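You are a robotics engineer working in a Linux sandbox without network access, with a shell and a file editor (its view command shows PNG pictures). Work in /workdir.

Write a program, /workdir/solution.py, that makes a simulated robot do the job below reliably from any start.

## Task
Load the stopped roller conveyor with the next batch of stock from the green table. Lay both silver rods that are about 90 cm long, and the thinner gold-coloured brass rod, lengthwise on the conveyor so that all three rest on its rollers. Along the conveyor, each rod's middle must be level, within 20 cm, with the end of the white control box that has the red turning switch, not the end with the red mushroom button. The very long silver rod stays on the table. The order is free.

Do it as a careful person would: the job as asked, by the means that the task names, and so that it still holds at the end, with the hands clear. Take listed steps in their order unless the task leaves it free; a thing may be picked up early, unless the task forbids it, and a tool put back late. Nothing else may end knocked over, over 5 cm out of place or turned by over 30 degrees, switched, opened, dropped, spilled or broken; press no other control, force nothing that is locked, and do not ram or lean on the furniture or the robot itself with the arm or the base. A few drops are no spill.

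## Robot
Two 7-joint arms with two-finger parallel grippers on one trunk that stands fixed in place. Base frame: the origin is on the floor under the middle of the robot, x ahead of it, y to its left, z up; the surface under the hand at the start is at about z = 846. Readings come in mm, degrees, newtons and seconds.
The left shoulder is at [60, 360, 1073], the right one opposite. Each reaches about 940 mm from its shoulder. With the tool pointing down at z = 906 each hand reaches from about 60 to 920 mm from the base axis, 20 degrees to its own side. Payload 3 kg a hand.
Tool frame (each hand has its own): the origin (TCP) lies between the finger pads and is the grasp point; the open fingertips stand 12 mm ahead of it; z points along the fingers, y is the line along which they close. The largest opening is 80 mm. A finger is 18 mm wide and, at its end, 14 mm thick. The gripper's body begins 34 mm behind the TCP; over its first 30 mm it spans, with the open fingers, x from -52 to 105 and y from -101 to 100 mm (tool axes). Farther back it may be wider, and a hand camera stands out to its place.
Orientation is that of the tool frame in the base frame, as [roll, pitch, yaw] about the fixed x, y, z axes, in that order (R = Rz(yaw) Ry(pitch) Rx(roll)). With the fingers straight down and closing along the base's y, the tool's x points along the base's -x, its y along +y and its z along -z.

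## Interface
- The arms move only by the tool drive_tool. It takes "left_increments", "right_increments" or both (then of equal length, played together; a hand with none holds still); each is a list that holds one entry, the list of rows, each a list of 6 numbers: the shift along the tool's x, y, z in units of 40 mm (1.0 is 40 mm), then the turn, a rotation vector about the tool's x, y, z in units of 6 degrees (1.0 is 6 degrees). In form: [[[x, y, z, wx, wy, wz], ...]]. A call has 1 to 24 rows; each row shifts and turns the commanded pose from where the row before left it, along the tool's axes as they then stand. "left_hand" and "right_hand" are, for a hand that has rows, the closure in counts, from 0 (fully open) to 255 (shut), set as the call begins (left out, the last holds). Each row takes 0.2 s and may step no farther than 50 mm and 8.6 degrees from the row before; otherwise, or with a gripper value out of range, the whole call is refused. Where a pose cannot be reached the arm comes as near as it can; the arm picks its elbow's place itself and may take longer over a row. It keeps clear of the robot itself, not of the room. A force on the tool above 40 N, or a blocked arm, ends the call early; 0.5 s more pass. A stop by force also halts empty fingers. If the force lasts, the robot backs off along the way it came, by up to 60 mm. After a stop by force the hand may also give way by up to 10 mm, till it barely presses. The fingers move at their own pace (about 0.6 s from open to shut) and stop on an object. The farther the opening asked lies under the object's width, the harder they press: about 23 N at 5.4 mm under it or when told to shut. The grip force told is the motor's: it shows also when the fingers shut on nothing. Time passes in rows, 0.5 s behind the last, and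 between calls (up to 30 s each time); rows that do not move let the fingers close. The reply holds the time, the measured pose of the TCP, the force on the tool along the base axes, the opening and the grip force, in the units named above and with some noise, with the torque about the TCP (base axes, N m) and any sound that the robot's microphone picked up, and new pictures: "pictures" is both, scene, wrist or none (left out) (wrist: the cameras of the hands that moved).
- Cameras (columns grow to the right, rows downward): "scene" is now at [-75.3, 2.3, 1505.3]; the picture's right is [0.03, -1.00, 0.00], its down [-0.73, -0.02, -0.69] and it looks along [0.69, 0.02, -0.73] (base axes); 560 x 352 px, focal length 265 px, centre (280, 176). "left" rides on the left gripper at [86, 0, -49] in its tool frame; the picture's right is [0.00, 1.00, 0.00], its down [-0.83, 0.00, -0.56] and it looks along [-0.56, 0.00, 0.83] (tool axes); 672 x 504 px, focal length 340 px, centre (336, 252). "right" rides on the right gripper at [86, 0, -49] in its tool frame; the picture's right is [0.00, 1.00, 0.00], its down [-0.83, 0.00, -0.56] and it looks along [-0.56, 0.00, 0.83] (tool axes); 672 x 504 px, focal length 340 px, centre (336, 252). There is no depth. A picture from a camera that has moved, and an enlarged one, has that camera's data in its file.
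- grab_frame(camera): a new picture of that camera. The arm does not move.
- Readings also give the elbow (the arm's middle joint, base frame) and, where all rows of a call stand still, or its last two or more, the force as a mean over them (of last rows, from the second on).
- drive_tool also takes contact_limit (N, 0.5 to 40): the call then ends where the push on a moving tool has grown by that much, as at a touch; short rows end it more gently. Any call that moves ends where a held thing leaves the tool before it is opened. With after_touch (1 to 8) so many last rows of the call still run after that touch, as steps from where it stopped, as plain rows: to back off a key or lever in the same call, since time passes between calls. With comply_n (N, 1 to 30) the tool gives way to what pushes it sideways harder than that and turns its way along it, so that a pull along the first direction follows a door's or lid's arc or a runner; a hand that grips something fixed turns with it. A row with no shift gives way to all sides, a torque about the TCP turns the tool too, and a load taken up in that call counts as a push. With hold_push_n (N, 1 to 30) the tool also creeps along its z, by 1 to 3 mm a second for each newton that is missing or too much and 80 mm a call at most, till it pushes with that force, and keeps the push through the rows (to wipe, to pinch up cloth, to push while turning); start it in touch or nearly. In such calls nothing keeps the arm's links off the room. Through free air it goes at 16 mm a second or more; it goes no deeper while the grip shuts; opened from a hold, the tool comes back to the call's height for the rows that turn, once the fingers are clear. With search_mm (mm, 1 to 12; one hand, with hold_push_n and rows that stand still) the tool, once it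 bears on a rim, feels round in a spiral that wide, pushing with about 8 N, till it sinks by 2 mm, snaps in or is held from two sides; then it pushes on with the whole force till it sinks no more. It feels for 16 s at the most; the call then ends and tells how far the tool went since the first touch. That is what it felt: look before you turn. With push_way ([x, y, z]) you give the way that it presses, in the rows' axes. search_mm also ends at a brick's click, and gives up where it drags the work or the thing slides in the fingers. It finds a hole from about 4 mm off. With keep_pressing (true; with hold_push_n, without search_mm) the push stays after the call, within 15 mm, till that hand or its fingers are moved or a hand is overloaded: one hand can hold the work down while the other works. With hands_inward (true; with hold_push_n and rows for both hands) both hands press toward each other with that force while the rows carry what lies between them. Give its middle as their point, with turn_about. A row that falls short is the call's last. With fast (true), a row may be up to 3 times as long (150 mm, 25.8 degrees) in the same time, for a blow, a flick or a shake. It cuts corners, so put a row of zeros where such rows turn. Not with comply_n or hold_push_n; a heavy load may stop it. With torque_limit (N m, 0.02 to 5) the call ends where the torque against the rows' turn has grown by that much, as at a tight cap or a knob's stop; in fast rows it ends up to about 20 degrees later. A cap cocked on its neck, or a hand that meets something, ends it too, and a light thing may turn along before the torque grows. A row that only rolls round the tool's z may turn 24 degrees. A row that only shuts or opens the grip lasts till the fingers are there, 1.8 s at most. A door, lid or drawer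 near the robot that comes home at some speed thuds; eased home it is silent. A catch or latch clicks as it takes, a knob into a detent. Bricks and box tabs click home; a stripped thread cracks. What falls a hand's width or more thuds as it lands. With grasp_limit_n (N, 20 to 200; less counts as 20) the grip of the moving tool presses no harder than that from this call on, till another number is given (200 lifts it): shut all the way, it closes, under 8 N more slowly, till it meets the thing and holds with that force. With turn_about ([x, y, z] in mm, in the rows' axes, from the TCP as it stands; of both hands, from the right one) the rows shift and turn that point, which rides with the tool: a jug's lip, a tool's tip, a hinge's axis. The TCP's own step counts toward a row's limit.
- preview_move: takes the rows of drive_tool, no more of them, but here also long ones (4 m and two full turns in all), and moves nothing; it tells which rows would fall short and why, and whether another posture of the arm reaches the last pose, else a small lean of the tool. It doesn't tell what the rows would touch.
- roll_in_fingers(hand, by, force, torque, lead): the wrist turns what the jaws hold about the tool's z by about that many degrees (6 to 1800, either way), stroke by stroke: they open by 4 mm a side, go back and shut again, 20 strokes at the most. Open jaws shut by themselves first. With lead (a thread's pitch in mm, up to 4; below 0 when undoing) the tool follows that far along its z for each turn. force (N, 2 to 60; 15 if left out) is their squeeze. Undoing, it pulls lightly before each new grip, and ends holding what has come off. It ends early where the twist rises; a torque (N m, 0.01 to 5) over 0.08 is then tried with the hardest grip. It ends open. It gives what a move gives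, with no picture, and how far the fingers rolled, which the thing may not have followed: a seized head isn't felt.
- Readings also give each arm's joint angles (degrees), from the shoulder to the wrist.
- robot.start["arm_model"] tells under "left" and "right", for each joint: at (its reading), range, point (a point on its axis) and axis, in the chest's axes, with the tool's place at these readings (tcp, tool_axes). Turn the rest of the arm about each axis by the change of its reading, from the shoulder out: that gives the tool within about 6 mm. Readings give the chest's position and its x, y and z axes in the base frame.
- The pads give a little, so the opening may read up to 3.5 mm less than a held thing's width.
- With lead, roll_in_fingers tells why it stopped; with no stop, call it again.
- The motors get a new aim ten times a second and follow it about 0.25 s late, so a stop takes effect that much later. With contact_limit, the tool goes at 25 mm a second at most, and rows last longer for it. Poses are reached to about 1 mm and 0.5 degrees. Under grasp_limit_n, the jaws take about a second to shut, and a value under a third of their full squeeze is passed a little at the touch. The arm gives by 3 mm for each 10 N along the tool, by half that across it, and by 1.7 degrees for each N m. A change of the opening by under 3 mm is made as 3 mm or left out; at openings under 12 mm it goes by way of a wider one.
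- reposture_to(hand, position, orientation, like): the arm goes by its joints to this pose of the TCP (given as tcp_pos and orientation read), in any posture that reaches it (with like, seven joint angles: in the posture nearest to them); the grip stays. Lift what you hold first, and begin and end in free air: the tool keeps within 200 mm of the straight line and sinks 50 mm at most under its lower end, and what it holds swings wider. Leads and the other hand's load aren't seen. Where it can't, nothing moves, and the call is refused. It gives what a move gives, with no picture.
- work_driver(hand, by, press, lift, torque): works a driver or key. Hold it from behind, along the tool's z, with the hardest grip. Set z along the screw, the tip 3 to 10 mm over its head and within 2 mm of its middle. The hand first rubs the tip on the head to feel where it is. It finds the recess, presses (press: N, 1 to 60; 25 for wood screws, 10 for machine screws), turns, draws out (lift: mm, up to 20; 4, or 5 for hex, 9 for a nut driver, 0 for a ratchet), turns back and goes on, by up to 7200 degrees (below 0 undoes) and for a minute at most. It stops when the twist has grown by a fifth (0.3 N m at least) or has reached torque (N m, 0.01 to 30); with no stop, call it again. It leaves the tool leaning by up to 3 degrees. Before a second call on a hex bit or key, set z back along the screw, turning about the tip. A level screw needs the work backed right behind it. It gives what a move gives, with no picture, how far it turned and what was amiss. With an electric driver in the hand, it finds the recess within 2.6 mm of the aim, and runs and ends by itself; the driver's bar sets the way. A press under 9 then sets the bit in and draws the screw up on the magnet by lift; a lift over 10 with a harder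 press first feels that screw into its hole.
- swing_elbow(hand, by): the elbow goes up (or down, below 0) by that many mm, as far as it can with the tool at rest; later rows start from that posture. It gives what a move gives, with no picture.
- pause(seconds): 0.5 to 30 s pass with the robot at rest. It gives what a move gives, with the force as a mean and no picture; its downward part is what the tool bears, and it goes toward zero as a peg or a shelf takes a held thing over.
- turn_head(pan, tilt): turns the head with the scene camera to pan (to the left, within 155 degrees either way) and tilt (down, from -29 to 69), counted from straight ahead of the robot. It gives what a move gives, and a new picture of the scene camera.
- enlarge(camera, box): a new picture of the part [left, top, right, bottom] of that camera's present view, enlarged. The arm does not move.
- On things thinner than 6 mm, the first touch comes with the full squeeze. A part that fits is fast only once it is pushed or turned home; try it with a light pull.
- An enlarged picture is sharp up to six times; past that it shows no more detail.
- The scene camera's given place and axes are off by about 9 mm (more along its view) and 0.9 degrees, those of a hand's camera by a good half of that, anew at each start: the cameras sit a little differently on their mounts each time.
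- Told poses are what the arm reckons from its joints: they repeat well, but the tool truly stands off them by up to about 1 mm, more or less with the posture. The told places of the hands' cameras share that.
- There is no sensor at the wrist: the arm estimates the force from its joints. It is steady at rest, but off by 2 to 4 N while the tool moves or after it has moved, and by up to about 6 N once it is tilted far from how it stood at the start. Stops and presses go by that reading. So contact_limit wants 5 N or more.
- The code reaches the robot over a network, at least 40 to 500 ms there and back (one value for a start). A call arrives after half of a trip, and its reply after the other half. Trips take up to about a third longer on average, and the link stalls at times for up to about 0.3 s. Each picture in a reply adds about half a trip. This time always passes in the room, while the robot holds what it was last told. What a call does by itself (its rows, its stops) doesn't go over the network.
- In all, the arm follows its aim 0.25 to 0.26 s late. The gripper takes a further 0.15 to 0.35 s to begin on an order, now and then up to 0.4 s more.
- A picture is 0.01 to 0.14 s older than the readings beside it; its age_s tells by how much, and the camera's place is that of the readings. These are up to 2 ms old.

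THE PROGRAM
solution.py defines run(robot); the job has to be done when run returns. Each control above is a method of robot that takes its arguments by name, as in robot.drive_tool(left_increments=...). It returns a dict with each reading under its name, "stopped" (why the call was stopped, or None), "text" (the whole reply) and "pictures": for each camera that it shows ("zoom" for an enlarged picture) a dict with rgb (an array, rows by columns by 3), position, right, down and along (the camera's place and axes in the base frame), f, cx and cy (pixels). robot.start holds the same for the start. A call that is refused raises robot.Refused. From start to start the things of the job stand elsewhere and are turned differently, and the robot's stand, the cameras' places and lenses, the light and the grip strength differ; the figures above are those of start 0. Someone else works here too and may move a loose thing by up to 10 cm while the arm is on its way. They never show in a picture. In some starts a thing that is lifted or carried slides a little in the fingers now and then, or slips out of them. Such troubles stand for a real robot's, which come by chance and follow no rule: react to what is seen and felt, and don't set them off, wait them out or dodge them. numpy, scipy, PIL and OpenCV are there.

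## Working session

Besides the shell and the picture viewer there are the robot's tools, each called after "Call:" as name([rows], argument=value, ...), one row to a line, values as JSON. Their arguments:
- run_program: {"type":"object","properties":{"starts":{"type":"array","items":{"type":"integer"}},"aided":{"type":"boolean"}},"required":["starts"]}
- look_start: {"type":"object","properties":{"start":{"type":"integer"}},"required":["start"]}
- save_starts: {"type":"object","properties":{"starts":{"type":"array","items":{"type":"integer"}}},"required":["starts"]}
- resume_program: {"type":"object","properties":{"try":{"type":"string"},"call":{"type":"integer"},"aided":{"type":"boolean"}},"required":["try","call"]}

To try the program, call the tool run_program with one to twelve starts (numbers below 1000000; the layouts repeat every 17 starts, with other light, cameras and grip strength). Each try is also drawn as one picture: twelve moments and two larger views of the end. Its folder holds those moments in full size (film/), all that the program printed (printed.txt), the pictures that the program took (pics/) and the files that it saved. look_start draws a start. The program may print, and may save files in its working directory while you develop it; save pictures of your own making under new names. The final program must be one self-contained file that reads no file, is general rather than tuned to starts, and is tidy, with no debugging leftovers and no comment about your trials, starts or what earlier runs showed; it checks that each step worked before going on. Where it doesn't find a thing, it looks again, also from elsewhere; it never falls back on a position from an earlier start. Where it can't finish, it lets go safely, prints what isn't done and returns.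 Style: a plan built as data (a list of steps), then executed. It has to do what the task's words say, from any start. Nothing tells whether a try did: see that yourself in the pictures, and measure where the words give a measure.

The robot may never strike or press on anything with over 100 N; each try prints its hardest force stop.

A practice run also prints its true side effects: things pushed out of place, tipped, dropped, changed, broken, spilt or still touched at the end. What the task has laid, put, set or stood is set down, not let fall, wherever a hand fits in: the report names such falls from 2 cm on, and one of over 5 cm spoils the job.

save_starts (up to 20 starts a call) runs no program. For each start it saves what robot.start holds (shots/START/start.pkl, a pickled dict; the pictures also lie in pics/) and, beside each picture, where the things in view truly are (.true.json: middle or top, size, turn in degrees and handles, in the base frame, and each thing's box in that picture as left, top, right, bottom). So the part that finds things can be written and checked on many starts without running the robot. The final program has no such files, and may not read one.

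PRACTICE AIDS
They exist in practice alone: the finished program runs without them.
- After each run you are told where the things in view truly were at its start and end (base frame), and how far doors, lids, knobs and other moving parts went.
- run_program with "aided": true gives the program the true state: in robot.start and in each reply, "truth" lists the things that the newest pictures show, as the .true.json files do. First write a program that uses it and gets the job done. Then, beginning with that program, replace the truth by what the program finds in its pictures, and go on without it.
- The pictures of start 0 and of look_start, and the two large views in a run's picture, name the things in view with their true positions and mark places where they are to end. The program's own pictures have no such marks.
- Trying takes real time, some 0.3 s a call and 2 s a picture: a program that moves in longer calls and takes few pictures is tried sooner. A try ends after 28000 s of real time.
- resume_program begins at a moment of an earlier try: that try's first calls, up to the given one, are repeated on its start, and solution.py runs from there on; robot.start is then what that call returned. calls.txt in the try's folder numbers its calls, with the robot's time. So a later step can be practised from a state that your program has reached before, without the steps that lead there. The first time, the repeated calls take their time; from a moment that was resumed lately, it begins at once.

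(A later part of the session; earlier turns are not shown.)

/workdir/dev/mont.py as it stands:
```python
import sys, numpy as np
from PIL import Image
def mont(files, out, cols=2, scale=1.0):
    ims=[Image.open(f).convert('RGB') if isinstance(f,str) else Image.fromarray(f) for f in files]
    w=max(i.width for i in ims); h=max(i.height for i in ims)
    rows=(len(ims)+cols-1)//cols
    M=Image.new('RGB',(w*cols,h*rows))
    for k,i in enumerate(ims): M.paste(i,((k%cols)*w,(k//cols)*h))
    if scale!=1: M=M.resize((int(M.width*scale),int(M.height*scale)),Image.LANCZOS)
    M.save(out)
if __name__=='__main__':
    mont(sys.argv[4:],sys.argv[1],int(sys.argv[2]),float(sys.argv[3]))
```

View /workdir/pics/a.png

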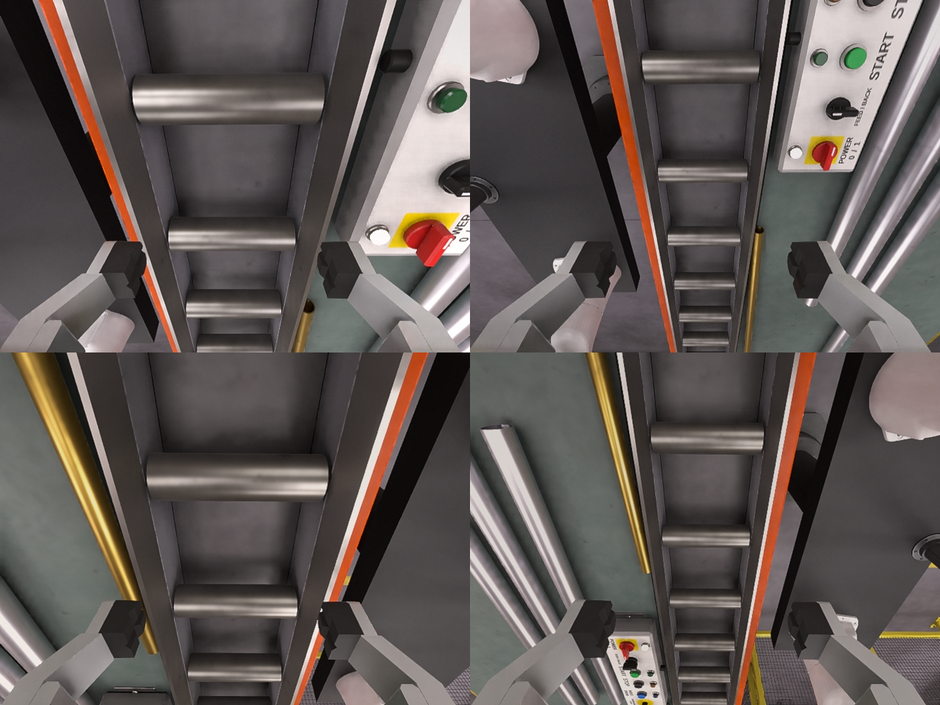

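```bash
cd /workdir && cat build.sh && cat src/a_head.py && cat src/b_see.py
```

```text
#!/bin/sh
cd /workdir
cat src/a_head.py src/b_see.py src/c_plan.py src/d_act.py > solution.py
[ "$1" = final ] || cat src/z_dev.py $1 >> solution.py
python3 -m py_compile solution.py
"""Loads the roller conveyor with the two short silver rods and the brass rod.

The hand cameras survey the station, a list of steps is planned for one rod at
a time, and the steps are executed and checked. The station is surveyed anew
after every rod and after every failed step. Lengths are mm, angles degrees.
"""
import copy
import itertools
from dataclasses import dataclass, replace

import cv2
import numpy as np
from scipy.spatial.transform import Rotation

HANDS = ("left", "right")
SIDE = {"left": 1, "right": -1}
UP = np.array([0.0, 0.0, 1.0])

# The station's build. "Across" counts from the conveyor's centre line toward the table.
WORK_Z = 850.0                    # table top and roller tops
ROLLER_HALF = 88.0
RAIL_FOOT, RAIL_CREST, RAIL_OUTER, RAIL_Z = 92.0, 106.0, 113.0, 876.0
BEAM_EDGE, BEAM_Z = -145.0, 845.0  # outer edge of the orange beam
BOX_Z, BOX_HALF, BOX_MARGIN = 900.0, 70.0, 52.0  # margin: end control to box end
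KNOB_Z, MUSHROOM_Z = 926.0, 940.0
RADIUS = {"brass": 12.5, "silver": 20.0, "long": 20.0}
LENGTH = {"brass": 800.0, "silver": 900.0}

# The gripper's build: a finger's thickness along the tool's z.
FINGER = ((12.0, 14.5), (-7.0, 14.5), (-23.0, 26.0), (-34.0, 26.0))
BODY = (((-42, 0, 42), 101, -34), ((-52,), 101, -47), ((70, 105), 45, -38))  # xs, half width, z
FULL_OPENING = 80.2
SHOULDER = np.array([60.0, 360.0, 1073.0])

# The job: the rods in their order, each with its lane across the conveyor.
LOADS = (("brass", -60.0), ("silver", 53.0), ("silver", -8.0))
# Ways to hold a rod: for each hand the first, the last and the liked place along it.
HOLDS = {"brass": ({"right": (0, 0, 0)}, {"left": (0, 0, 0)}),
         "silver": ({"left": (-140, 430, 250), "right": (-390, -360, -375)},)}
FINGER_PLAY = 2.5                 # between each open finger and the rod
APPROACH, HOVER = 130.0, 50.0     # heights of the TCP over a rod
# Survey places: across from the conveyor, TCP height, then the left and the right hand's (y, nod).
SURVEYS = (((0, 1150, (330, 0), (-330, 0)), (215, 1180, (560, 20), (-790, -20)),
            (215, 1180, (330, 0), (-520, 0)), (215, 1180, (80, 0), (-280, 0))),
           ((40, 1200, (640, 25), (-640, -25)), (40, 1200, (200, 0), (-200, 0)),
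            (190, 1200, (680, 30), (-820, -30)), (190, 1200, (430, 10), (-620, -10)),
            (190, 1200, (180, 0), (-380, 0))))
PARK = np.array([450.0, 480.0, 1200.0])
CARRY_MARGIN = {"brass": 25.0, "silver": 35.0}

STRIP_CONTRAST = 0.4              # least log brightness by which a rod outshines its sides


class Trouble(Exception):
    """A step did not work out."""


@dataclass(frozen=True)
class Line:
    """A level line that runs roughly along the base's y."""
    centre: np.ndarray
    yaw: float

    @property
    def along(self):
        a = np.radians(self.yaw)
        return np.array([-np.sin(a), np.cos(a), 0.0])

    @property
    def across(self):
        return np.cross(self.along, UP)

    def point(self, along, across=0.0, up=0.0):
        along, across, up = (np.asarray(v, float)[..., None] for v in (along, across, up))
        return self.centre + along * self.along + across * self.across + up * UP

    def grid(self, along, across, up=0.0):
        return self.point(along[:, None], across[None, :], up)

    def coordinates(self, points):
        """Along, across and up of points, from the line's centre."""
        d = np.asarray(points) - self.centre
        return d @ self.along, d @ self.across, d @ UP


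@dataclass(frozen=True)
class Rod(Line):
    kind: str
    length: float

    @property
    def radius(self):
        return RADIUS[self.kind]

    @property
    def ends(self):
        return self.point([-self.length / 2, self.length / 2])


@dataclass(frozen=True)
class Station:
    conveyor: Line
    switch: np.ndarray
    mushroom: np.ndarray
    rods: tuple

    @property
    def goal(self):
        """Where along the conveyor the box's end with the turning switch lies."""
        switch, mushroom = self.conveyor.coordinates([self.switch, self.mushroom])[0]
        return switch + np.sign(switch - mushroom) * BOX_MARGIN

    def box_distance(self, points):
        """The level distance of points from the control box, below zero inside it."""
        along, across, _ = self.conveyor.coordinates(points)
        ends, sides, _ = self.conveyor.coordinates([self.switch, self.mushroom])
        return np.maximum(np.abs(along - ends.mean()) - np.ptp(ends) / 2 - BOX_MARGIN,
                          np.abs(across - sides.mean()) - BOX_HALF)


# ---------------------------------------------------------------- seeing

@dataclass(frozen=True)
class Mount:
    """How a hand camera truly sits: shifted sideways and along its view, turned about the TCP."""
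    sideways: float = 0.0
    depth: float = 0.0
    turn: tuple = (0.0, 0.0, 0.0)


class View:
    """A hand camera's picture, with the fingers masked and colour layers made."""

    def __init__(self, picture, tcp, tool, opening):
        self.rgb = picture["rgb"]
        self.eye = np.array(picture["position"], float)
        self.axes = np.array([picture[k] for k in ("right", "down", "along")], float)
        self.f, self.middle = picture["f"], np.array([picture["cx"], picture["cy"]])
        self.tcp, self.tool = tcp, tool
        logs = np.log(cv2.GaussianBlur(self.rgb.astype(np.float32), (0, 0), 0.8) + 8)
        red, green, blue = cv2.split(logs)
        self.light = (red + green) / 2
        self.green = green - 0.65 * red - 0.35 * blue
        self.yellow = np.minimum(red, green) - blue
        self.red = red - green
        self.opening = opening
        self.mask_fingers()

    def mask_fingers(self):
        self.free = np.ones(self.light.shape, np.float32)
        self.free[int(0.9 * len(self.free)):] = 0
        for side in (-1, 1):
            outline = [(x, side * (self.opening / 2 + y), z + 6) for x in (-14, 16)
                       for z, thick in FINGER for y in (-4, thick + 5)]
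            pixels = self.project(self.tcp + np.array(outline) @ self.tool.T)[0]
            cv2.fillConvexPoly(self.free, cv2.convexHull(pixels.astype(np.int32)), 0)

    def remounted(self, mount):
        view = copy.copy(self)
        turn = Rotation.from_rotvec(self.tool @ mount.turn)
        eye = self.eye + mount.sideways * self.tool[:, 1] + mount.depth * self.axes[2]
        view.eye, view.axes = self.tcp + turn.apply(eye - self.tcp), turn.apply(self.axes)
        view.mask_fingers()
        return view

    def project(self, points):
        d = (points - self.eye) @ self.axes.T
        depth = d[..., 2]
        return self.middle + self.f * d[..., :2] / np.maximum(depth, 1)[..., None], depth

    def sample(self, grid, *layers):
        """Which points of the grid are in view, and the layers' values there."""
        pixels, depth = self.project(grid)
        pixels = np.clip(pixels - 0.5, -9, 9999).astype(np.float32)
        seen = (cv2.remap(self.free, pixels, None, cv2.INTER_LINEAR) > 0.99) & (depth > 1)
        return [seen] + [cv2.remap(layer, pixels, None, cv2.INTER_LINEAR) for layer in layers]

    def nearness(self, grid):
        return (300 / np.linalg.norm(grid - self.eye, axis=-1)) ** 4


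def camera_offset(views):
    """How far a camera sits off its told place along the tool's y, by the fingers' symmetry."""
    step = 0.2
    ys, zs = np.meshgrid(np.arange(-75, 75.1, step), np.arange(-16, 20, step))
    face = np.stack([np.full_like(ys, 9), ys, zs], axis=-1)
    edges = []
    for view in views:
        light = view.sample(view.tcp + face @ view.tool.T, view.light)[1]
        edges.append(np.hypot(*np.gradient(light, step)))
    lasting = cv2.GaussianBlur(np.minimum(np.min(edges, axis=0), 0.5), (0, 0), 2)
    lasting -= cv2.GaussianBlur(lasting, (0, 0), 12)
    shifts = np.arange(-180, 181)
    match = [np.sum(lasting * np.roll(lasting[:, ::-1], s, axis=1)) for s in shifts]
    return -shifts[np.argmax(match)] * step / 2


def line_through(a, b):
    """The line through two points, with its centre where it crosses y = 0."""
    slope = (a[0] - b[0]) / (a[1] - b[1])
    return Line(np.array([a[0] - slope * a[1], 0.0, a[2]]), -np.degrees(np.arctan(slope)))


def find_beam(view):
    """The point beside the hand on the outer edge of the conveyor's orange beam."""
    ys, xs = np.arange(-100.0, 100, 4), np.arange(-400.0, 300, 0.5)
    grid = Line(np.array([view.tcp[0], view.tcp[1], BEAM_Z]), 0.0).grid(ys, xs)
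    seen, red, yellow = view.sample(grid, view.red, view.yellow)
    orange = seen & (red > 0.4) & (yellow > 0.25)
    first = np.argmax(orange, axis=1)
    rows = np.flatnonzero((orange.sum(axis=1) > 10) & (first > 10) & seen[np.arange(len(ys)), first - 10])
    if len(rows) < 15:
        return None
    edge = np.polyfit(ys[rows], xs[first[rows]], 1)
    if np.std(np.polyval(edge, ys[rows]) - xs[first[rows]]) > 3:
        return None
    return np.array([view.tcp[0] + edge[1], view.tcp[1], BEAM_Z])


def find_rails(view, conveyor, along):
    """The middle between the rails' bright crests over a stretch of the conveyor, and
    the camera's offset along its view as told by how far apart the crests look."""
    outward, crests = np.arange(RAIL_CREST - 28, RAIL_CREST + 28, 0.25), []
    sides = [view.sample(conveyor.grid(along, s * outward, RAIL_Z - WORK_Z), view.rgb) for s in (-1, 1)]
    rows = sides[0][0].all(axis=1) & sides[1][0].all(axis=1)
    if rows.sum() < 10:
        return None
    for side, (_, rgb) in zip((-1, 1), sides):
        rise = np.gradient(cv2.GaussianBlur(rgb[rows, :, 2].mean(axis=0)[None], (0, 0), 3)[0])
        first = np.argmax(rise > 0.6 * rise.max())
        crests.append(side * outward[first + np.argmax(rise[first:first + 12])])
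    scale = (crests[1] - crests[0]) / (2 * RAIL_CREST)
    if abs(scale - 1) > 0.13:
        return None
    eye = conveyor.coordinates(view.eye)[1]
    middle = conveyor.point(along[rows].mean(), eye + (np.mean(crests) - eye) / scale, RAIL_Z - WORK_Z)
    return middle, (view.eye[2] - RAIL_Z) * (1 - 1 / scale) / -view.axes[2, 2]


def calibrate(looks, sideways, rough):
    """The conveyor's centre line and each camera's true mount, from views along the rails.

    The fingers pin a camera down at the TCP. What is left is a small turn about the TCP,
    which shows as a sideways error that grows with the distance from it."""
    equations, values, depths = [], [], {hand: [] for hand in HANDS}
    for index, hand in enumerate(HANDS):
        for view in looks[hand]:
            view = view.remounted(Mount(sideways[hand]))
            level, _, height = rough.coordinates(view.eye)
            ahead = np.sign(view.axes[2] @ rough.along)
            for start in (0.1, 0.4, 0.7):
                found = find_rails(view, rough, level + ahead * height * np.linspace(start, start + 0.25, 30))
                if found is None:
                    continue
                along, across, _ = rough.coordinates(found[0])
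                turns = np.zeros((2, 2))
                turns[index] = -np.cross(view.tool.T[[0, 2]], found[0] - view.tcp) @ rough.across
                equations.append([1, along, *turns.ravel()])
                values.append(across)
                depths[hand].append(found[1])
    if min(len(d) for d in depths.values()) < 4:
        return None
    prior = np.c_[np.zeros((4, 2)), 50 * np.eye(4)]
    equations, values = np.r_[equations, prior], np.r_[values, np.zeros(4)]
    weight = np.ones(len(values))
    for _ in range(6):
        solution = np.linalg.lstsq(equations * weight[:, None], values * weight, rcond=None)[0]
        weight = 1 / np.hypot(1, equations @ solution - values)
    mounts = {hand: Mount(sideways[hand], np.median(depths[hand]), (about_x, 0.0, about_z))
              for hand, (about_x, about_z) in zip(HANDS, solution[2:].reshape(2, 2))}
    return line_through(*rough.point([300, -300], solution[0] + solution[1] * np.array([300, -300]))), mounts


def find_plates(view, conveyor):
    """The yellow plates with a red knob on them, as (place, squareness, nearness)."""
    along, across = np.arange(-900.0, 1000), np.arange(100.0, 420)
    grid = conveyor.grid(along, across, BOX_Z - WORK_Z)
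    seen, red, yellow = view.sample(grid, view.red, view.yellow)
    knob = seen & (red > 0.55)
    plate = seen & (yellow > 0.5) & (red < 0.35)
    both = cv2.morphologyEx((knob | plate).astype(np.uint8), cv2.MORPH_CLOSE, np.ones((5, 5), np.uint8))
    count, labels, stats, _ = cv2.connectedComponentsWithStats(both)
    for label in range(1, count):
        left, top, width, height, _ = stats[label]
        if not (40 < width < 100 and 40 < height < 130 and left > 4 and top > 4):
            continue
        blob = labels == label
        if not seen[top - 4:top + height + 4, left - 4:left + width + 4].all():
            continue
        if (blob & knob).sum() < 400 or (blob & plate).sum() < 400:
            continue
        hull = cv2.convexHull(cv2.findNonZero((blob & plate).astype(np.uint8)))
        (column, row), (a, b), _ = cv2.minAreaRect(hull)
        place = grid[int(row), int(column)]
        yield place, cv2.contourArea(hull) / (a * b), view.nearness(place)


def find_controls(views, conveyor):
    """The turning switch, on its square plate, and the mushroom button, on its round one."""
    plates = sorted((p for view in views for p in find_plates(view, conveyor)), key=lambda p: -p[2])
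    distinct = []
    for plate in plates:
        if all(np.linalg.norm(plate[0] - other[0]) > 100 for other in distinct):
            distinct.append(plate)
    if len(distinct) != 2:
        return None
    mushroom, switch = sorted(distinct, key=lambda p: p[1])
    return switch[0], mushroom[0]


def rod_layer(view, kind):
    """A layer in which a rod of this kind stands out bright."""
    if kind == "brass":
        return view.yellow + 0.3 * view.light
    return view.light - 4 * view.green


def fit_outline(view, rod, span, shift, turn=1.5, size=0.12):
    """The rod as its two outlines show it within a span along it, or None; and how much
    higher than thought their distance makes it lie. The search covers a sideways shift,
    a turn and a share by which the rod may look wider or narrower."""
    step = 0.25
    along = np.linspace(*span, 60)
    middle = along.mean()
    _, eye, height = rod.coordinates(view.eye)
    bearing, half = np.arctan2(-eye, height), np.arcsin(rod.radius / np.hypot(eye, height))
    low, high = eye + height * np.tan([bearing - half, bearing + half])
    slack = shift + size * (high - low) / 2
    across = np.arange(low - slack - 3, high + slack + 3, step)
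    starts = np.arange(int(3 / step), int((3 + 2 * slack) / step))
    widths = np.arange(int((1 - size) * (high - low) / step), int((1 + size) * (high - low) / step))
    stops = np.minimum(starts[:, None] + widths, len(across) - 1)
    layer, fits = rod_layer(view, rod.kind), []
    for slope in np.radians(np.arange(-turn, turn + 0.01, 0.15)):
        seen, values = view.sample(rod.point(along[:, None], across + slope * (along - middle)[:, None]), layer)
        rise = np.gradient(cv2.GaussianBlur(values, (0, 0), 2, sigmaY=0.1), step, axis=1)
        rise = (np.tanh(rise / 0.3) * seen).sum(axis=0) / np.maximum(seen.sum(axis=0), 15)
        score = np.sqrt(np.maximum(rise[starts, None], 0) * np.maximum(-rise[stops], 0))
        i, j = np.unravel_index(np.argmax(score), score.shape)
        fits.append((score[i, j], slope, across[starts[i]], across[stops[i, j]]))
    strength, slope, *edges = max(fits)
    if strength < 0.25:
        return None, 0.0
    bearings = np.arctan2(np.array(edges) - eye, height)
    offset = eye + height * np.tan(bearings.mean())
    below_eye = rod.radius / np.sin(np.ptp(bearings) / 2) * np.cos(bearings.mean())
    fitted = replace(rod, centre=rod.point(0, offset - slope * middle), yaw=rod.yaw - np.degrees(slope))
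    return fitted, height - below_eye


def strip_contrast(view, kind, grid, step):
    """Where the grid is in view, and how much a rod-wide strip along it outshines its sides."""
    seen, layer = view.sample(grid, rod_layer(view, kind))
    core, reach = int(0.7 * RADIUS[kind] / step), int((RADIUS[kind] + 5) / step)
    side = cv2.erode(cv2.blur(layer, (1, 3)), np.ones((1, 2 * int(5 / step) + 1), np.uint8))
    contrast = cv2.blur(layer, (2 * core + 1, 1)) - np.maximum(np.roll(side, reach, 1), np.roll(side, -reach, 1))
    seen = cv2.erode(seen.astype(np.uint8), np.ones((3, 2 * reach + 1), np.uint8)) > 0
    return seen, np.clip(contrast, 0, 1.2)


def strip_map(views, kind, grid, step):
    """The strip contrast of all views, merged in favour of the nearest; and what is in view."""
    total, weights = np.zeros(grid.shape[:2]), np.zeros(grid.shape[:2])
    for view in views:
        seen, contrast = strip_contrast(view, kind, grid, step)
        weight = seen * view.nearness(grid)
        total += weight * contrast
        weights += weight
    return (total / np.maximum(weights, 1e-9)).astype(np.float32), weights > 0


def best_run(gain):
    """The column and the first and last row of the run with the greatest sum, and that sum."""
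    total = np.cumsum(gain, axis=0)
    rise = total - np.minimum.accumulate(total, axis=0)
    last, column = np.unravel_index(np.argmax(rise), rise.shape)
    return rise[last, column], column, np.argmin(total[:last + 1, column]) + 1, last


def find_rods(views, station):
    """All rods on the table and on the conveyor. What is not 80 or 90 cm long counts as long."""
    conveyor, rods = station.conveyor, []
    along, across = np.arange(-1200.0, 1100, 5), np.arange(-140.0, 660, 2)
    columns, rows = np.meshgrid(np.arange(len(across), dtype=np.float32), np.arange(len(along), dtype=np.float32))
    for kind in ("brass", "silver"):
        grid = conveyor.grid(along, across, RADIUS[kind])
        gain = strip_map(views, kind, grid, 2)[0] - STRIP_CONTRAST
        gain[:, np.abs(across - RAIL_CREST) < 14] = -0.1
        gain[:, across < -RAIL_FOOT] = -STRIP_CONTRAST
        gain[station.box_distance(grid) < 6] = -STRIP_CONTRAST
        while True:
            for rod in rods:
                s, t, _ = rod.coordinates(grid)
                gain[(np.abs(s) < rod.length / 2 + 20) & (np.abs(t) < rod.radius + 12)] = -STRIP_CONTRAST
            runs = []
            for slope in np.tan(np.radians(np.arange(-30, 30.1, 0.5))):
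                slanted = columns + np.float32(slope / 2) * along[:, None].astype(np.float32)
                runs.append((*best_run(cv2.remap(gain, slanted, rows, cv2.INTER_LINEAR, borderValue=-1)), slope))
            score, column, first, last, slope = max(runs)
            if score < 35:
                break
            ends = along[[first, last]]
            ends = conveyor.point(ends, across[column] + slope * ends, RADIUS[kind])
            rod = Rod(ends.mean(axis=0), line_through(*ends).yaw, kind, np.linalg.norm(ends[1] - ends[0]))
            rods.append(refine_rod(views, rod))
    return tuple(rod if abs(rod.length - LENGTH[rod.kind]) < 60 else replace(rod, kind="long") for rod in rods)


def refine_rod(views, rod):
    """The rod with its axis fitted to its outlines in the views that see it from near."""
    points, weights = [], []
    for view in views:
        level, _, height = rod.coordinates(view.eye)
        ahead = np.sign(view.axes[2] @ rod.along)
        span = np.clip(level + ahead * height * np.array([0.0, 0.9]), 20 - rod.length / 2, rod.length / 2 - 20)
        if np.ptp(span) > 120 and abs(rod.coordinates(view.eye)[1]) < height:
            fitted, _ = fit_outline(view, rod, span, shift=6)
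            if fitted is not None:
                points += list(fitted.point(span))
                weights += [np.sqrt(view.nearness(fitted.point(span.mean())))] * 2
    if not points:
        return rod
    along, across, _ = rod.coordinates(points)
    slope, offset = np.polyfit(along, across, 1, w=weights)
    return replace(rod, centre=rod.point(0, offset), yaw=rod.yaw - np.degrees(slope))


def ends_agree(views, rod):
    """Whether the views that look down on an end of the rod show it where it was."""
    along = np.arange(-75.0, 76, 5)
    for view, sign in itertools.product(views, (-1, 1)):
        grid = rod.grid(sign * (rod.length / 2 + along), np.arange(-50.0, 51, 2))
        seen, contrast = strip_contrast(view, rod.kind, grid, 2)
        seen = seen[:, 25] & (np.linalg.norm(grid[:, 25] - view.eye, axis=1) < 1.5 * (view.eye[2] - rod.centre[2]))
        inside, outside = contrast[seen & (along < -25), 25], contrast[seen & (along > 25), 25]
        if len(inside) > 2 and np.median(inside) < 0.5 * STRIP_CONTRAST:
            return False
        if len(outside) > 2 and np.median(outside) > STRIP_CONTRAST:
            return False
    return True
```

```bash
cd /workdir && cat src/c_plan.py && cat src/z_dev.py && cat dev/rv.py
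```

```text
# ---------------------------------------------------------------- planning

def tool_axes(hand, yaw, lean=0.0, nod=0.0):
    """Fingers down and closing across a line of this yaw, the camera on the outer side.
    Lean tips the fingers toward the table, nod tips them toward the left."""
    turn = Rotation.from_euler("xyz", [nod, -lean, yaw], degrees=True)
    spin = Rotation.from_euler("z", -90 * SIDE[hand], degrees=True)
    return (turn * spin).as_matrix() @ np.diag([-1.0, 1.0, -1.0])


def reachable(hand, position, tool):
    """Whether the wrist lies within the shell that the arm spans from its shoulder."""
    wrist = position - 207 * tool[:, 2] - SHOULDER * [1, SIDE[hand], 1]
    axial = wrist @ tool[:, 2]
    return 190 < np.hypot(np.linalg.norm(wrist - axial * tool[:, 2]) - 88, axial) < 712


def gripper_points(opening):
    """Points on the gripper's outside and underside, in tool axes."""
    zs = np.arange(12.0, -34, -2)
    thickness = np.interp(-zs, [-z for z, _ in FINGER], [t for _, t in FINGER])
    fingers = [(x, side * (opening / 2 + t), z) for x in (-9, 9) for side in (-1, 1) for z, t in zip(zs, thickness)]
    slabs = [(x, y, z) for xs, half, z in BODY for x in xs for y in np.linspace(-half, half, half // 5)]
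    return np.array(fingers + slabs)


def clearance(points, station, moved):
    """The least distance from the points to the rails, the box and all rods but the moved one."""
    height = points[..., 2]
    across = np.abs(station.conveyor.coordinates(points)[1])
    past_knobs = (points - station.switch) @ station.conveyor.across - 35
    slope = np.arctan2(RAIL_CREST - RAIL_FOOT, RAIL_Z - WORK_Z)
    rail = (RAIL_FOOT - across) * np.cos(slope) + (height - WORK_Z) * np.sin(slope)
    box = station.box_distance(points)
    mushroom = np.linalg.norm((points - station.mushroom)[..., :2], axis=-1) - 35
    distances = [np.maximum.reduce([rail, across - RAIL_OUTER, height - RAIL_Z]),
                 np.maximum(box, height - BOX_Z),
                 np.maximum.reduce([box + 8, past_knobs, height - KNOB_Z]),
                 np.maximum(mushroom, height - MUSHROOM_Z)]
    for rod in station.rods:
        if rod is not moved:
            along, aside, up = rod.coordinates(points)
            distances.append(np.maximum(np.hypot(aside, up) - rod.radius, np.abs(along) - rod.length / 2))
    return min(d.min() for d in distances)


@dataclass(frozen=True)
class Grip:
    """Where a hand takes a rod: along it from its middle, and how far past its axis."""
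    hand: str
    along: float
    depth: float

    def pose(self, rod, lean, back=0.0):
        tool = tool_axes(self.hand, rod.yaw, lean)
        return rod.point(self.along) + (self.depth - back) * tool[:, 2], tool


@dataclass
class Transfer:
    """One rod's way: where it lies, how it is taken, and where it goes."""
    rod: Rod
    target: Rod
    grips: tuple
    lean: float
    route: tuple = ()

    @property
    def opening(self):
        return 2 * (self.rod.radius + FINGER_PLAY)

    def poses(self, rod, lean, back=0.0):
        return {grip.hand: grip.pose(rod, lean, back) for grip in self.grips}


def raised(rod, by):
    return replace(rod, centre=rod.centre + by * UP)


def between(a, b, share):
    return replace(a, centre=a.centre + share * (b.centre - a.centre), yaw=a.yaw + share * (b.yaw - a.yaw))


def plan_route(station, rod, target):
    """Three places of the carried rod: lifted, over the conveyor, over its lane; as low as is safe."""
    level = station.conveyor.coordinates(rod.centre)[0]
    lane = station.conveyor.coordinates(target.centre)[1]
    entry = replace(target, centre=station.conveyor.point(level, max(lane, 0), rod.radius))
    shares, along = np.linspace(0, 1, 30), np.linspace(-rod.length / 2, rod.length / 2, 40)
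    swept = np.array([between(a, b, share).grid(along, rod.radius * np.array([-1, 0, 1]), -rod.radius)
                      for a, b in ((rod, entry), (entry, target)) for share in shares])
    for lift in range(45, 160, 5):
        if clearance(swept + (lift - CARRY_MARGIN[rod.kind]) * UP, station, rod) > 2:
            break
    return tuple(raised(place, lift) for place in (rod, entry, target))


def plan_transfer(station, rod, lane, failed):
    """The best way to take the rod and lay it in the lane, unlike the ways that failed; or None."""
    shape = gripper_points(2 * (rod.radius + FINGER_PLAY))

    def room(grip, place, lean):
        position, tool = grip.pose(place, lean)
        points = position + shape @ tool.T
        fits = reachable(grip.hand, position, tool) and reachable(grip.hand, *grip.pose(place, lean, APPROACH))
        return clearance(points, station, rod) if fits and points[:, 2].min() > WORK_Z + 1.4 else -np.inf

    def merit(grip, free, liked):
        tried = sum(g.hand == grip.hand and abs(g.along - grip.along) < 30 for t in failed for g in t.grips)
        return 3 * min(free, 3) + 0.6 * grip.depth - abs(grip.along - liked) / 60 - 3 * tried

    targets = [replace(rod, centre=station.conveyor.point(station.goal + shift, lane, rod.radius),
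                       yaw=station.conveyor.yaw) for shift in (0, -30, -60, -90, 30, 60)]
    best = None
    for spans in HOLDS[rod.kind]:
        options = {hand: [Grip(hand, along, depth) for along in np.arange(low, high + 1, 15.0)
                          for depth in (4, 2, 0, -1, -2.5, -4)] for hand, (low, high, _) in spans.items()}
        grips = list(itertools.chain(*options.values()))
        picking = {lean: {g: room(g, rod, lean) for g in grips} for lean in (0, 3, 6, 9, 12, 15)}
        for target in targets:
            placing = {g: room(g, target, 0) for g in grips}
            for lean, picked in picking.items():
                free = {g: min(picked[g], placing[g] + 1) for g in grips}
                chosen = [max(options[hand], key=lambda g: merit(g, free[g], spans[hand][2])) for hand in spans]
                if min(free[g] for g in chosen) < -4:
                    continue
                score = np.mean([merit(g, free[g], spans[g.hand][2]) for g in chosen]) - 0.2 * lean
                score -= abs(station.conveyor.coordinates(target.centre)[0] - station.goal) / 100
                if best is None or score > best[0]:
                    best = score, Transfer(rod, target, tuple(chosen), lean)
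                    plan_transfer.free = [(round(picked[g], 1), round(placing[g], 1)) for g in chosen]
    if best is None:
        return None
    return replace(best[1], route=plan_route(station, rod, best[1].target))




# ---- dev hooks
import pickle, time
np.set_printoptions(precision=1, suppress=True, linewidth=220)
_log = open('log.txt', 'w', buffering=1)
def note(*a): print(' '.join(map(str, a)).replace('np.float64', ''), file=_log)
_meta = []
def _wrap():
    follow, look, execute, survey, find_station, let_go = Arms.follow, Arms.look, Loader.execute, Loader.survey, Loader.find_station, Loader.let_go
    def f(self, paths, **o):
        s = follow(self, paths, **o); r = self.reading
        if s or min(p[-1][0][2] for p in paths.values()) < 1015:
            note('    t%.0f' % r['t'], *[f"{h[0]} {self.pose(h)[0]} e{self.pose(h)[0]-p[-1][0]} F{np.array(r[h+'_ft_force'])} w{r[h+'_gripper_width']}" for h, p in paths.items()], s or '')
        return s
    def l(self, hands=HANDS):
        v = look(self, hands)
        for h in hands:
            _meta.append((h, {k: x for k, x in self.reading['pictures'][h].items() if k != 'rgb'}, *self.pose(h), self.opening(h), self.mounts[h], _meta_step[0]))
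        pickle.dump([m[:5] + (tuple(m[5].__dict__.values()), m[6]) for m in _meta], open('meta.pkl', 'wb'))
        return v
    def e(self, plan):
        if plan[0][0] == 'approach':
            t = plan[0][1]; note('TRANSFER', t.rod.kind, t.rod.centre, round(t.rod.yaw, 2), t.grips, 'lean', t.lean, '->', t.target.centre, 'lift', t.route[0].centre[2], getattr(plan_transfer, 'free', ''))
        for s in plan:
            _meta_step[0] = s[0]; note('  ' + s[0])
            try: execute(self, [s])
            except Exception as x:
                note('TROUBLE', repr(x)); raise
            if s[0] == 'find_station': note('CONV', self.conveyor, self.arms.mounts)
            if s[0] == 'survey': note('SURVEY', len(_meta), 'goal %.0f' % self.station.goal, *[f'{r.kind} {r.centre[:2]} {r.yaw:.2f} {r.length:.0f};' for r in self.station.rods])
    Arms.follow, Arms.look, Loader.execute = f, l, e
_meta_step = ['']
_wrap()
"""replay helper: views of a run"""
import pickle,glob,sys,os
sys.path.insert(0,'dev')
from mont import mont
from PIL import Image
exec(''.join(open(f'src/{n}.py').read() for n in ('a_head','b_see','c_plan','d_act')))
np.set_printoptions(precision=2,suppress=True,linewidth=200)
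def note(*a): print(*a)
def views(run, pick=lambda i,step: True, final_mount=True):
    M=pickle.load(open(f'{run}/meta.pkl','rb'))
    files={h:sorted(glob.glob(f'{run}/pics/*_{h}.png'))[1:] for h in HANDS}; n={h:0 for h in HANDS}; out=[]
    mounts={m[0]:Mount(*m[5]) for m in M}
    for i,(h,p,tcp,tool,w,mount,step) in enumerate(M):
        f=files[h][n[h]]; n[h]+=1
        if not pick(i,step): continue
        v=View(dict(p,rgb=np.array(Image.open(f).convert('RGB'))),tcp,tool,w).remounted(mounts[h] if final_mount else Mount())
        v.hand,v.step,v.i,v.file=h,step,i,f; out.append(v)
    return out
```

```bash
cd /workdir && cat src/d_act.py
```

```text
# ---------------------------------------------------------------- acting

class Arms:
    """Both arms: straight moves, grips and the hand cameras."""

    def __init__(self, robot):
        self.robot, self.reading = robot, robot.start
        self.mounts = {hand: Mount() for hand in HANDS}
        self.aims = {}
        self.linked = False

    def pose(self, hand):
        tool = Rotation.from_euler("xyz", self.reading[f"{hand}_orientation"], degrees=True)
        return np.array(self.reading[f"{hand}_tcp_pos"], float), tool.as_matrix()

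    def opening(self, hand):
        return self.reading[f"{hand}_gripper_width"]

    def origin(self, hand):
        """Where a move begins. Hands linked by a rod go on from their last aim, lest they pull on each other."""
        return self.aims[hand] if self.linked else self.pose(hand)

    def follow(self, paths, **options):
        """Drives each hand through its poses, one a row. Returns why it stopped early, or None."""
        count = max(len(path) for path in paths.values())
        for first in range(0, count, 24):
            rows = {}
            for hand, path in paths.items():
                poses = [self.origin(hand)] + path[first:first + 24]
                self.aims[hand] = poses[-1]
                rows[f"{hand}_increments"] = [[
                    [*map(float, tool.T @ (q - p) / 40),
                     *map(float, Rotation.from_matrix(tool.T @ next_tool).as_rotvec(degrees=True) / 6)]
                    for (p, tool), (q, next_tool) in zip(poses, poses[1:])]]
            self.reading = self.robot.drive_tool(**rows, **options)
            if self.reading["stopped"]:
                self.aims.update({hand: self.pose(hand) for hand in paths})
                break
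        return self.reading["stopped"]

    def move(self, goals, step=40.0, **options):
        """Moves the hands straight to their goals in rows of at most that many mm."""
        starts = {hand: self.origin(hand) for hand in goals}
        turns = {hand: Rotation.from_matrix(goals[hand][1] @ starts[hand][1].T).as_rotvec() for hand in goals}
        count = max(int(max(np.linalg.norm(goals[hand][0] - starts[hand][0]) / step,
                            np.degrees(np.linalg.norm(turns[hand])) / 7)) + 1 for hand in goals)
        return self.follow({hand: [(p + share * (goals[hand][0] - p),
                                    Rotation.from_rotvec(share * turns[hand]).as_matrix() @ tool)
                                   for share in np.arange(1, count + 1) / count]
                            for hand, (p, tool) in starts.items()}, **options)

    def miss(self, goals):
        return max(np.linalg.norm(self.pose(hand)[0] - position) for hand, (position, _) in goals.items())

    def go(self, goals, step=40.0, within=8.0, **options):
        """A move through free air, which has to arrive."""
        stopped = self.move(goals, step, **options)
        if stopped or self.miss(goals) > within:
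            raise Trouble(f"a move did not arrive ({stopped or 'out of reach'})")

    def set_opening(self, hands, opening):
        closure = int(np.clip(round(255 * (1 - opening / FULL_OPENING)), 0, 255))
        self.reading = self.robot.drive_tool(**{f"{hand}_increments": [[[0.0] * 6] * 5] for hand in hands},
                                             **{f"{hand}_hand": closure for hand in hands})

    def look(self, hands=HANDS):
        self.reading = self.robot.drive_tool(**{f"{hand}_increments": [[[0.0] * 6]] for hand in hands},
                                             pictures="wrist")
        return {hand: View(self.reading["pictures"][hand], *self.pose(hand), self.opening(hand))
                .remounted(self.mounts[hand]) for hand in hands}


class Loader:
    """The steps that a plan is made of. Each raises Trouble where it did not work."""

    def __init__(self, robot):
        self.arms = Arms(robot)
        self.conveyor = self.controls = self.station = None
        self.holding = None

    def execute(self, plan):
        for step, *arguments in plan:
            getattr(self, step)(*arguments)

    # Looking.

    def look_from(self, line, across, height, *places):
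        lean = 5.0 if across > 100 else 0.0
        self.arms.go({hand: (line.point(y, across, height - WORK_Z), tool_axes(hand, line.yaw, lean, nod))
                      for hand, (y, nod) in zip(HANDS, places)}, within=80)
        return self.arms.look()

    def find_station(self):
        """Finds the conveyor and calibrates the cameras on its rails."""
        for x, y in ((430.0, 330), (350.0, 480), (520.0, 220)):
            looks = [self.look_from(Line(np.array([x, 0.0, WORK_Z]), 0.0), 0, 1120, (y, 0), (-y, 0))]
            beam = [find_beam(view) for view in looks[0].values()]
            if any(point is None for point in beam):
                continue
            beam = line_through(*beam)
            rough = Line(beam.point(0, -BEAM_EDGE, WORK_Z - BEAM_Z), beam.yaw)
            looks += [self.look_from(rough, across, height, (y - 40, 0), (40 - y, 0))
                      for across, height in ((0, 1010), (0, 1180), (110, 1130), (200, 1100))]
            views = {hand: [look[hand] for look in looks] for hand in HANDS}
            sideways = {hand: camera_offset(views[hand]) for hand in HANDS}
            found = calibrate({hand: views[hand][1:3] for hand in HANDS}, sideways, rough)
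            if found is not None:
                self.conveyor, self.arms.mounts = found
                return
        raise Trouble("the conveyor was not found")

    def survey(self):
        """Finds the control box and the rods; where something is missing, looks again from elsewhere."""
        self.station, views = None, []
        self.arms.set_opening(HANDS, FULL_OPENING)
        for places in SURVEYS:
            for place in places:
                views += self.look_from(self.conveyor, *place).values()
            self.controls = self.controls or find_controls(views, self.conveyor)
            if self.controls is None:
                continue
            station = Station(self.conveyor, *self.controls, ())
            self.station = replace(station, rods=find_rods(views, station))
            if sorted(r.kind for r in self.station.rods if r.kind != "long") == sorted(k for k, _ in LOADS):
                return
        if self.station is None:
            raise Trouble("the control box was not found")

    # Taking a rod.

    def approach(self, transfer):
        goals = transfer.poses(transfer.rod, transfer.lean, APPROACH)
        self.arms.set_opening(goals, transfer.opening)
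        for hand in set(HANDS) - set(goals):
            rod = transfer.rod
            watch = rod.point(SIDE[hand] * (rod.length / 2 + 80), 0, 240), tool_axes(hand, rod.yaw, 5)
            goals[hand] = watch if reachable(hand, *watch) else park_pose(hand)
        self.arms.go(goals)

    def aim(self, transfer):
        """From close above, makes sure that the rod still lies there and lines the hands up with it."""
        rod = transfer.rod
        self.arms.go(transfer.poses(rod, transfer.lean, HOVER), 20)
        views, points = self.arms.look(), []
        for grip in transfer.grips:
            span = grip.along + SIDE[grip.hand] * np.array([55.0, -110.0])
            fitted, higher = fit_outline(views[grip.hand], rod, np.clip(span, 15 - rod.length / 2, rod.length / 2 - 15), 8)
            if fitted is None or not ends_agree(views.values(), fitted):
                raise Trouble("the rod is no longer where it was")
            points.append(fitted.point(grip.along))
            note("aim", grip.hand, np.round(rod.coordinates(points[-1])[1], 1), round(higher, 1))
        along, across, _ = rod.coordinates(points)
        slope = (across[0] - across[-1]) / (along[0] - along[-1]) if len(points) > 1 else 0.0
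        transfer.rod = replace(rod, centre=rod.point(0, across[0] - slope * along[0]), yaw=rod.yaw - np.degrees(slope))
        self.arms.go(transfer.poses(transfer.rod, transfer.lean, HOVER - 12), 10, within=3)

    def descend(self, transfer):
        goals = transfer.poses(transfer.rod, transfer.lean)
        for limit in (10, 18):
            if not self.arms.move(goals, 2.5, contact_limit=limit):
                break
        if self.arms.miss(goals) > 6:
            raise Trouble("the fingers did not get down beside the rod")

    def grasp(self, transfer):
        self.arms.set_opening([grip.hand for grip in transfer.grips], 0)
        self.holding, self.arms.linked = transfer, len(transfer.grips) > 1
        self.check_hold(transfer)

    def holders(self, transfer):
        return [g.hand for g in transfer.grips if abs(self.arms.opening(g.hand) - 2 * transfer.rod.radius + 1) < 3.5]

    def check_hold(self, transfer):
        if len(self.holders(transfer)) < len(transfer.grips):
            raise Trouble("the rod is not between the fingers")

    def make_way(self, transfer):
        idle = set(HANDS) - {grip.hand for grip in transfer.grips}
        if idle:
            self.arms.go({hand: park_pose(hand) for hand in idle})

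    # Moving a rod.

    def carry(self, transfer, start, end, step):
        """Carries the rod from one (place, lean) to the next."""
        count = int(np.linalg.norm(end[0].ends - start[0].ends, axis=1).max() / step) + 2
        shares = (1 - np.cos(np.pi * np.arange(1, count + 1) / count)) / 2
        poses = [transfer.poses(between(start[0], end[0], s), start[1] + s * (end[1] - start[1])) for s in shares]
        stopped = self.arms.follow({hand: [pose[hand] for pose in poses] for hand in poses[0]})
        self.check_hold(transfer)
        if stopped or self.arms.miss(poses[-1]) > 12:
            raise Trouble(f"the rod could not be carried ({stopped or 'out of reach'})")

    def check_level(self, transfer):
        """Sees that a rod held by one hand does not hang down at an end."""
        if len(transfer.grips) > 1:
            return
        grip, = transfer.grips
        view = self.arms.look([grip.hand])[grip.hand]
        held = replace(transfer.route[0], centre=view.tcp - grip.depth * view.tool[:, 2] - 4 * UP)
        fits = [fit_outline(view, held, SIDE[grip.hand] * np.array(span), 3, size=0.25) for span in ((80, 55), (45, 20))]
        note("held", grip.hand, np.round([f[1] for f in fits], 1) - 4)

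    def set_down(self, transfer):
        """Lowers each end till it bears: the rod may have slid down in the fingers."""
        self.arms.move(transfer.poses(transfer.target, 0, 45), 15)
        self.check_hold(transfer)
        self.arms.move(transfer.poses(transfer.target, 0, 16), 3, contact_limit=12)
        goals = transfer.poses(transfer.target, 0, -1)
        if self.arms.miss(goals) > 21:
            raise Trouble("something lies in the rod's lane")
        self.lower(goals, 1.2)

    def lower(self, goals, step):
        goals = dict(goals)
        while goals:
            stopped = self.arms.move(goals, step, contact_limit=7)
            touched = [hand for hand in goals if stopped and hand in stopped]
            goals = {hand: goal for hand, goal in goals.items() if touched and hand not in touched}

    def release(self, transfer):
        hands = [grip.hand for grip in transfer.grips]
        self.arms.set_opening(hands, transfer.opening)
        self.holding, self.arms.linked = None, False
        if min(self.arms.opening(hand) for hand in hands) < 2 * transfer.rod.radius + 2:
            self.arms.set_opening(hands, transfer.opening + 5)

    def withdraw(self):
        """Draws low hands back along their fingers."""
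        poses = {hand: self.arms.pose(hand) for hand in HANDS}
        goals = {hand: (p + tool[:, 2] * (1020 - p[2]) / tool[2, 2], tool) for hand, (p, tool) in poses.items() if p[2] < 1000}
        if goals:
            self.arms.move(goals, 15)

    def let_go(self):
        """After a failed step: puts down what is held and draws the hands back."""
        transfer = self.holding
        if transfer is not None:
            poses = {hand: self.arms.pose(hand) for hand in self.holders(transfer)}
            self.lower({hand: (np.array([p[0], p[1], WORK_Z + transfer.rod.radius]), tool) for hand, (p, tool) in poses.items()}, 2.5)
            self.release(transfer)
        self.withdraw()

    def park(self):
        self.arms.move({hand: park_pose(hand) for hand in HANDS})


def park_pose(hand):
    return PARK * [1, SIDE[hand], 1], tool_axes(hand, 0)


def transfer_steps(transfer):
    lifted, entry, over = transfer.route
    lean = transfer.lean
    return [("approach", transfer),
            ("aim", transfer),
            ("descend", transfer),
            ("grasp", transfer),
            ("make_way", transfer),
            ("carry", transfer, (transfer.rod, lean), (lifted, lean), 10),
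            ("check_level", transfer),
            ("carry", transfer, (lifted, lean), (entry, 0), 18),
            ("carry", transfer, (entry, 0), (over, 0), 22),
            ("set_down", transfer),
            ("release", transfer),
            ("withdraw",)]


def is_loaded(station, rod):
    along, across, _ = station.conveyor.coordinates(rod.ends)
    return np.abs(across).max() < ROLLER_HALF - 3 and abs(along.mean() - station.goal) < 170


def in_lane(station, rod, lane):
    return is_loaded(station, rod) and np.abs(station.conveyor.coordinates(rod.ends)[1] - lane).max() < 9


def missing(station):
    """The kinds of the rods that do not yet lie as the job asks."""
    kinds = [kind for kind, _ in LOADS]
    for rod in station.rods if station else ():
        if rod.kind in kinds and is_loaded(station, rod):
            kinds.remove(rod.kind)
    return kinds


def next_transfer(station, failed):
    """The transfer that fills the first lane that is not yet filled and can be; or None."""
    free = [rod for rod in station.rods if not any(rod.kind == k and in_lane(station, rod, l) for k, l in LOADS)]
    for kind, lane in LOADS:
        if any(rod.kind == kind and in_lane(station, rod, lane) for rod in station.rods):
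            continue
        for rod in sorted((r for r in free if r.kind == kind), key=lambda r: station.conveyor.coordinates(r.centre)[1]):
            transfer = plan_transfer(station, rod, lane, [t for t in failed if np.linalg.norm(t.rod.centre - rod.centre) < 20])
            if transfer is not None:
                return transfer
    return None


def run(robot):
    loader, failed = Loader(robot), []
    try:
        loader.execute([("find_station",), ("survey",)])
        for _ in range(10):
            transfer = next_transfer(loader.station, failed) if missing(loader.station) else None
            if transfer is None:
                break
            try:
                loader.execute(transfer_steps(transfer))
            except (Trouble, robot.Refused) as trouble:
                print(f"Starting the {transfer.rod.kind} rod afresh: {trouble}.")
                failed.append(transfer)
                loader.let_go()
            loader.execute([("survey",)])
    except (Trouble, robot.Refused) as trouble:
        print(f"Giving up: {trouble}.")
        loader.let_go()
    loader.park()
    left = missing(loader.station)
    print(f"Not done: rods not seen on the conveyor: {', '.join(left)}." if left else "All three rods lie on the conveyor.")
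```

```bash
cd /workdir && ls runs runs/012* | head -120; cat dev/t7.py; cat dev/mont.py
```

```text
runs:
002_start1
003_start0
004_start0
005_start0
005_start10
005_start13
005_start5
006_start10
006_start13
006_start5
007_start0
008_start1
008_start2
008_start3
008_start4
008_start6
008_start7
008_start8
008_start9
009_start1
009_start20
009_start21
009_start22
009_start4
009_start9
010_start11
010_start13
010_start16
010_start29
010_start5
010_start8
011_start101
012_start102
012_start107
012_start110
012_start111
012_start112
012_start113
012_start115
012_start116

runs/012_start102:
calls.txt
film
film.png
log.txt
meta.pkl
pics
printed.txt
solution.py

runs/012_start107:
calls.txt
film
film.png
log.txt
meta.pkl
pics
printed.txt
solution.py

runs/012_start110:
calls.txt
film
film.png
log.txt
meta.pkl
pics
printed.txt
solution.py

runs/012_start111:
calls.txt
film
film.png
log.txt
meta.pkl
pics
printed.txt
solution.py

runs/012_start112:
calls.txt
film
film.png
log.txt
meta.pkl
pics
printed.txt
solution.py

runs/012_start113:
calls.txt
film
film.png
log.txt
meta.pkl
pics
printed.txt
solution.py

runs/012_start115:
calls.txt
film
film.png
log.txt
meta.pkl
pics
printed.txt
solution.py

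runs/012_start116:
calls.txt
film
film.png
log.txt
meta.pkl
pics
printed.txt
exec(open('dev/rv.py').read())
import sys
for run,cx in ((sys.argv[1],float(sys.argv[2])),):
    V=views(run,lambda i,s:s=='find_station',False)
    rough=Line(np.array([cx,0,850.]),0)
    o=[]
    for h in HANDS:
        W=[v for v in V if v.hand==h]; sw=camera_offset(W)
        for v in W[1:3]:
            v=v.remounted(Mount(sw)); level,_,height=rough.coordinates(v.eye); ahead=np.sign(v.axes[2]@rough.along); o.append(v.rgb)
            for start in (0.1,0.4,0.7):
                f=find_rails(v,rough,level+ahead*height*np.linspace(start,start+.25,30))
                print(h,round(height),start,f and (f[0]-[cx,0,0],round(f[1],1)))
    mont(o,'pics/a.png',2,.7)
import sys, numpy as np
from PIL import Image
def mont(files, out, cols=2, scale=1.0):
    ims=[Image.open(f).convert('RGB') if isinstance(f,str) else Image.fromarray(f) for f in files]
    w=max(i.width for i in ims); h=max(i.height for i in ims)
    rows=(len(ims)+cols-1)//cols
    M=Image.new('RGB',(w*cols,h*rows))
    for k,i in enumerate(ims): M.paste(i,((k%cols)*w,(k//cols)*h))
    if scale!=1: M=M.resize((int(M.width*scale),int(M.height*scale)),Image.LANCZOS)
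    M.save(out)
if __name__=='__main__':
    mont(sys.argv[4:],sys.argv[1],int(sys.argv[2]),float(sys.argv[3]))
```

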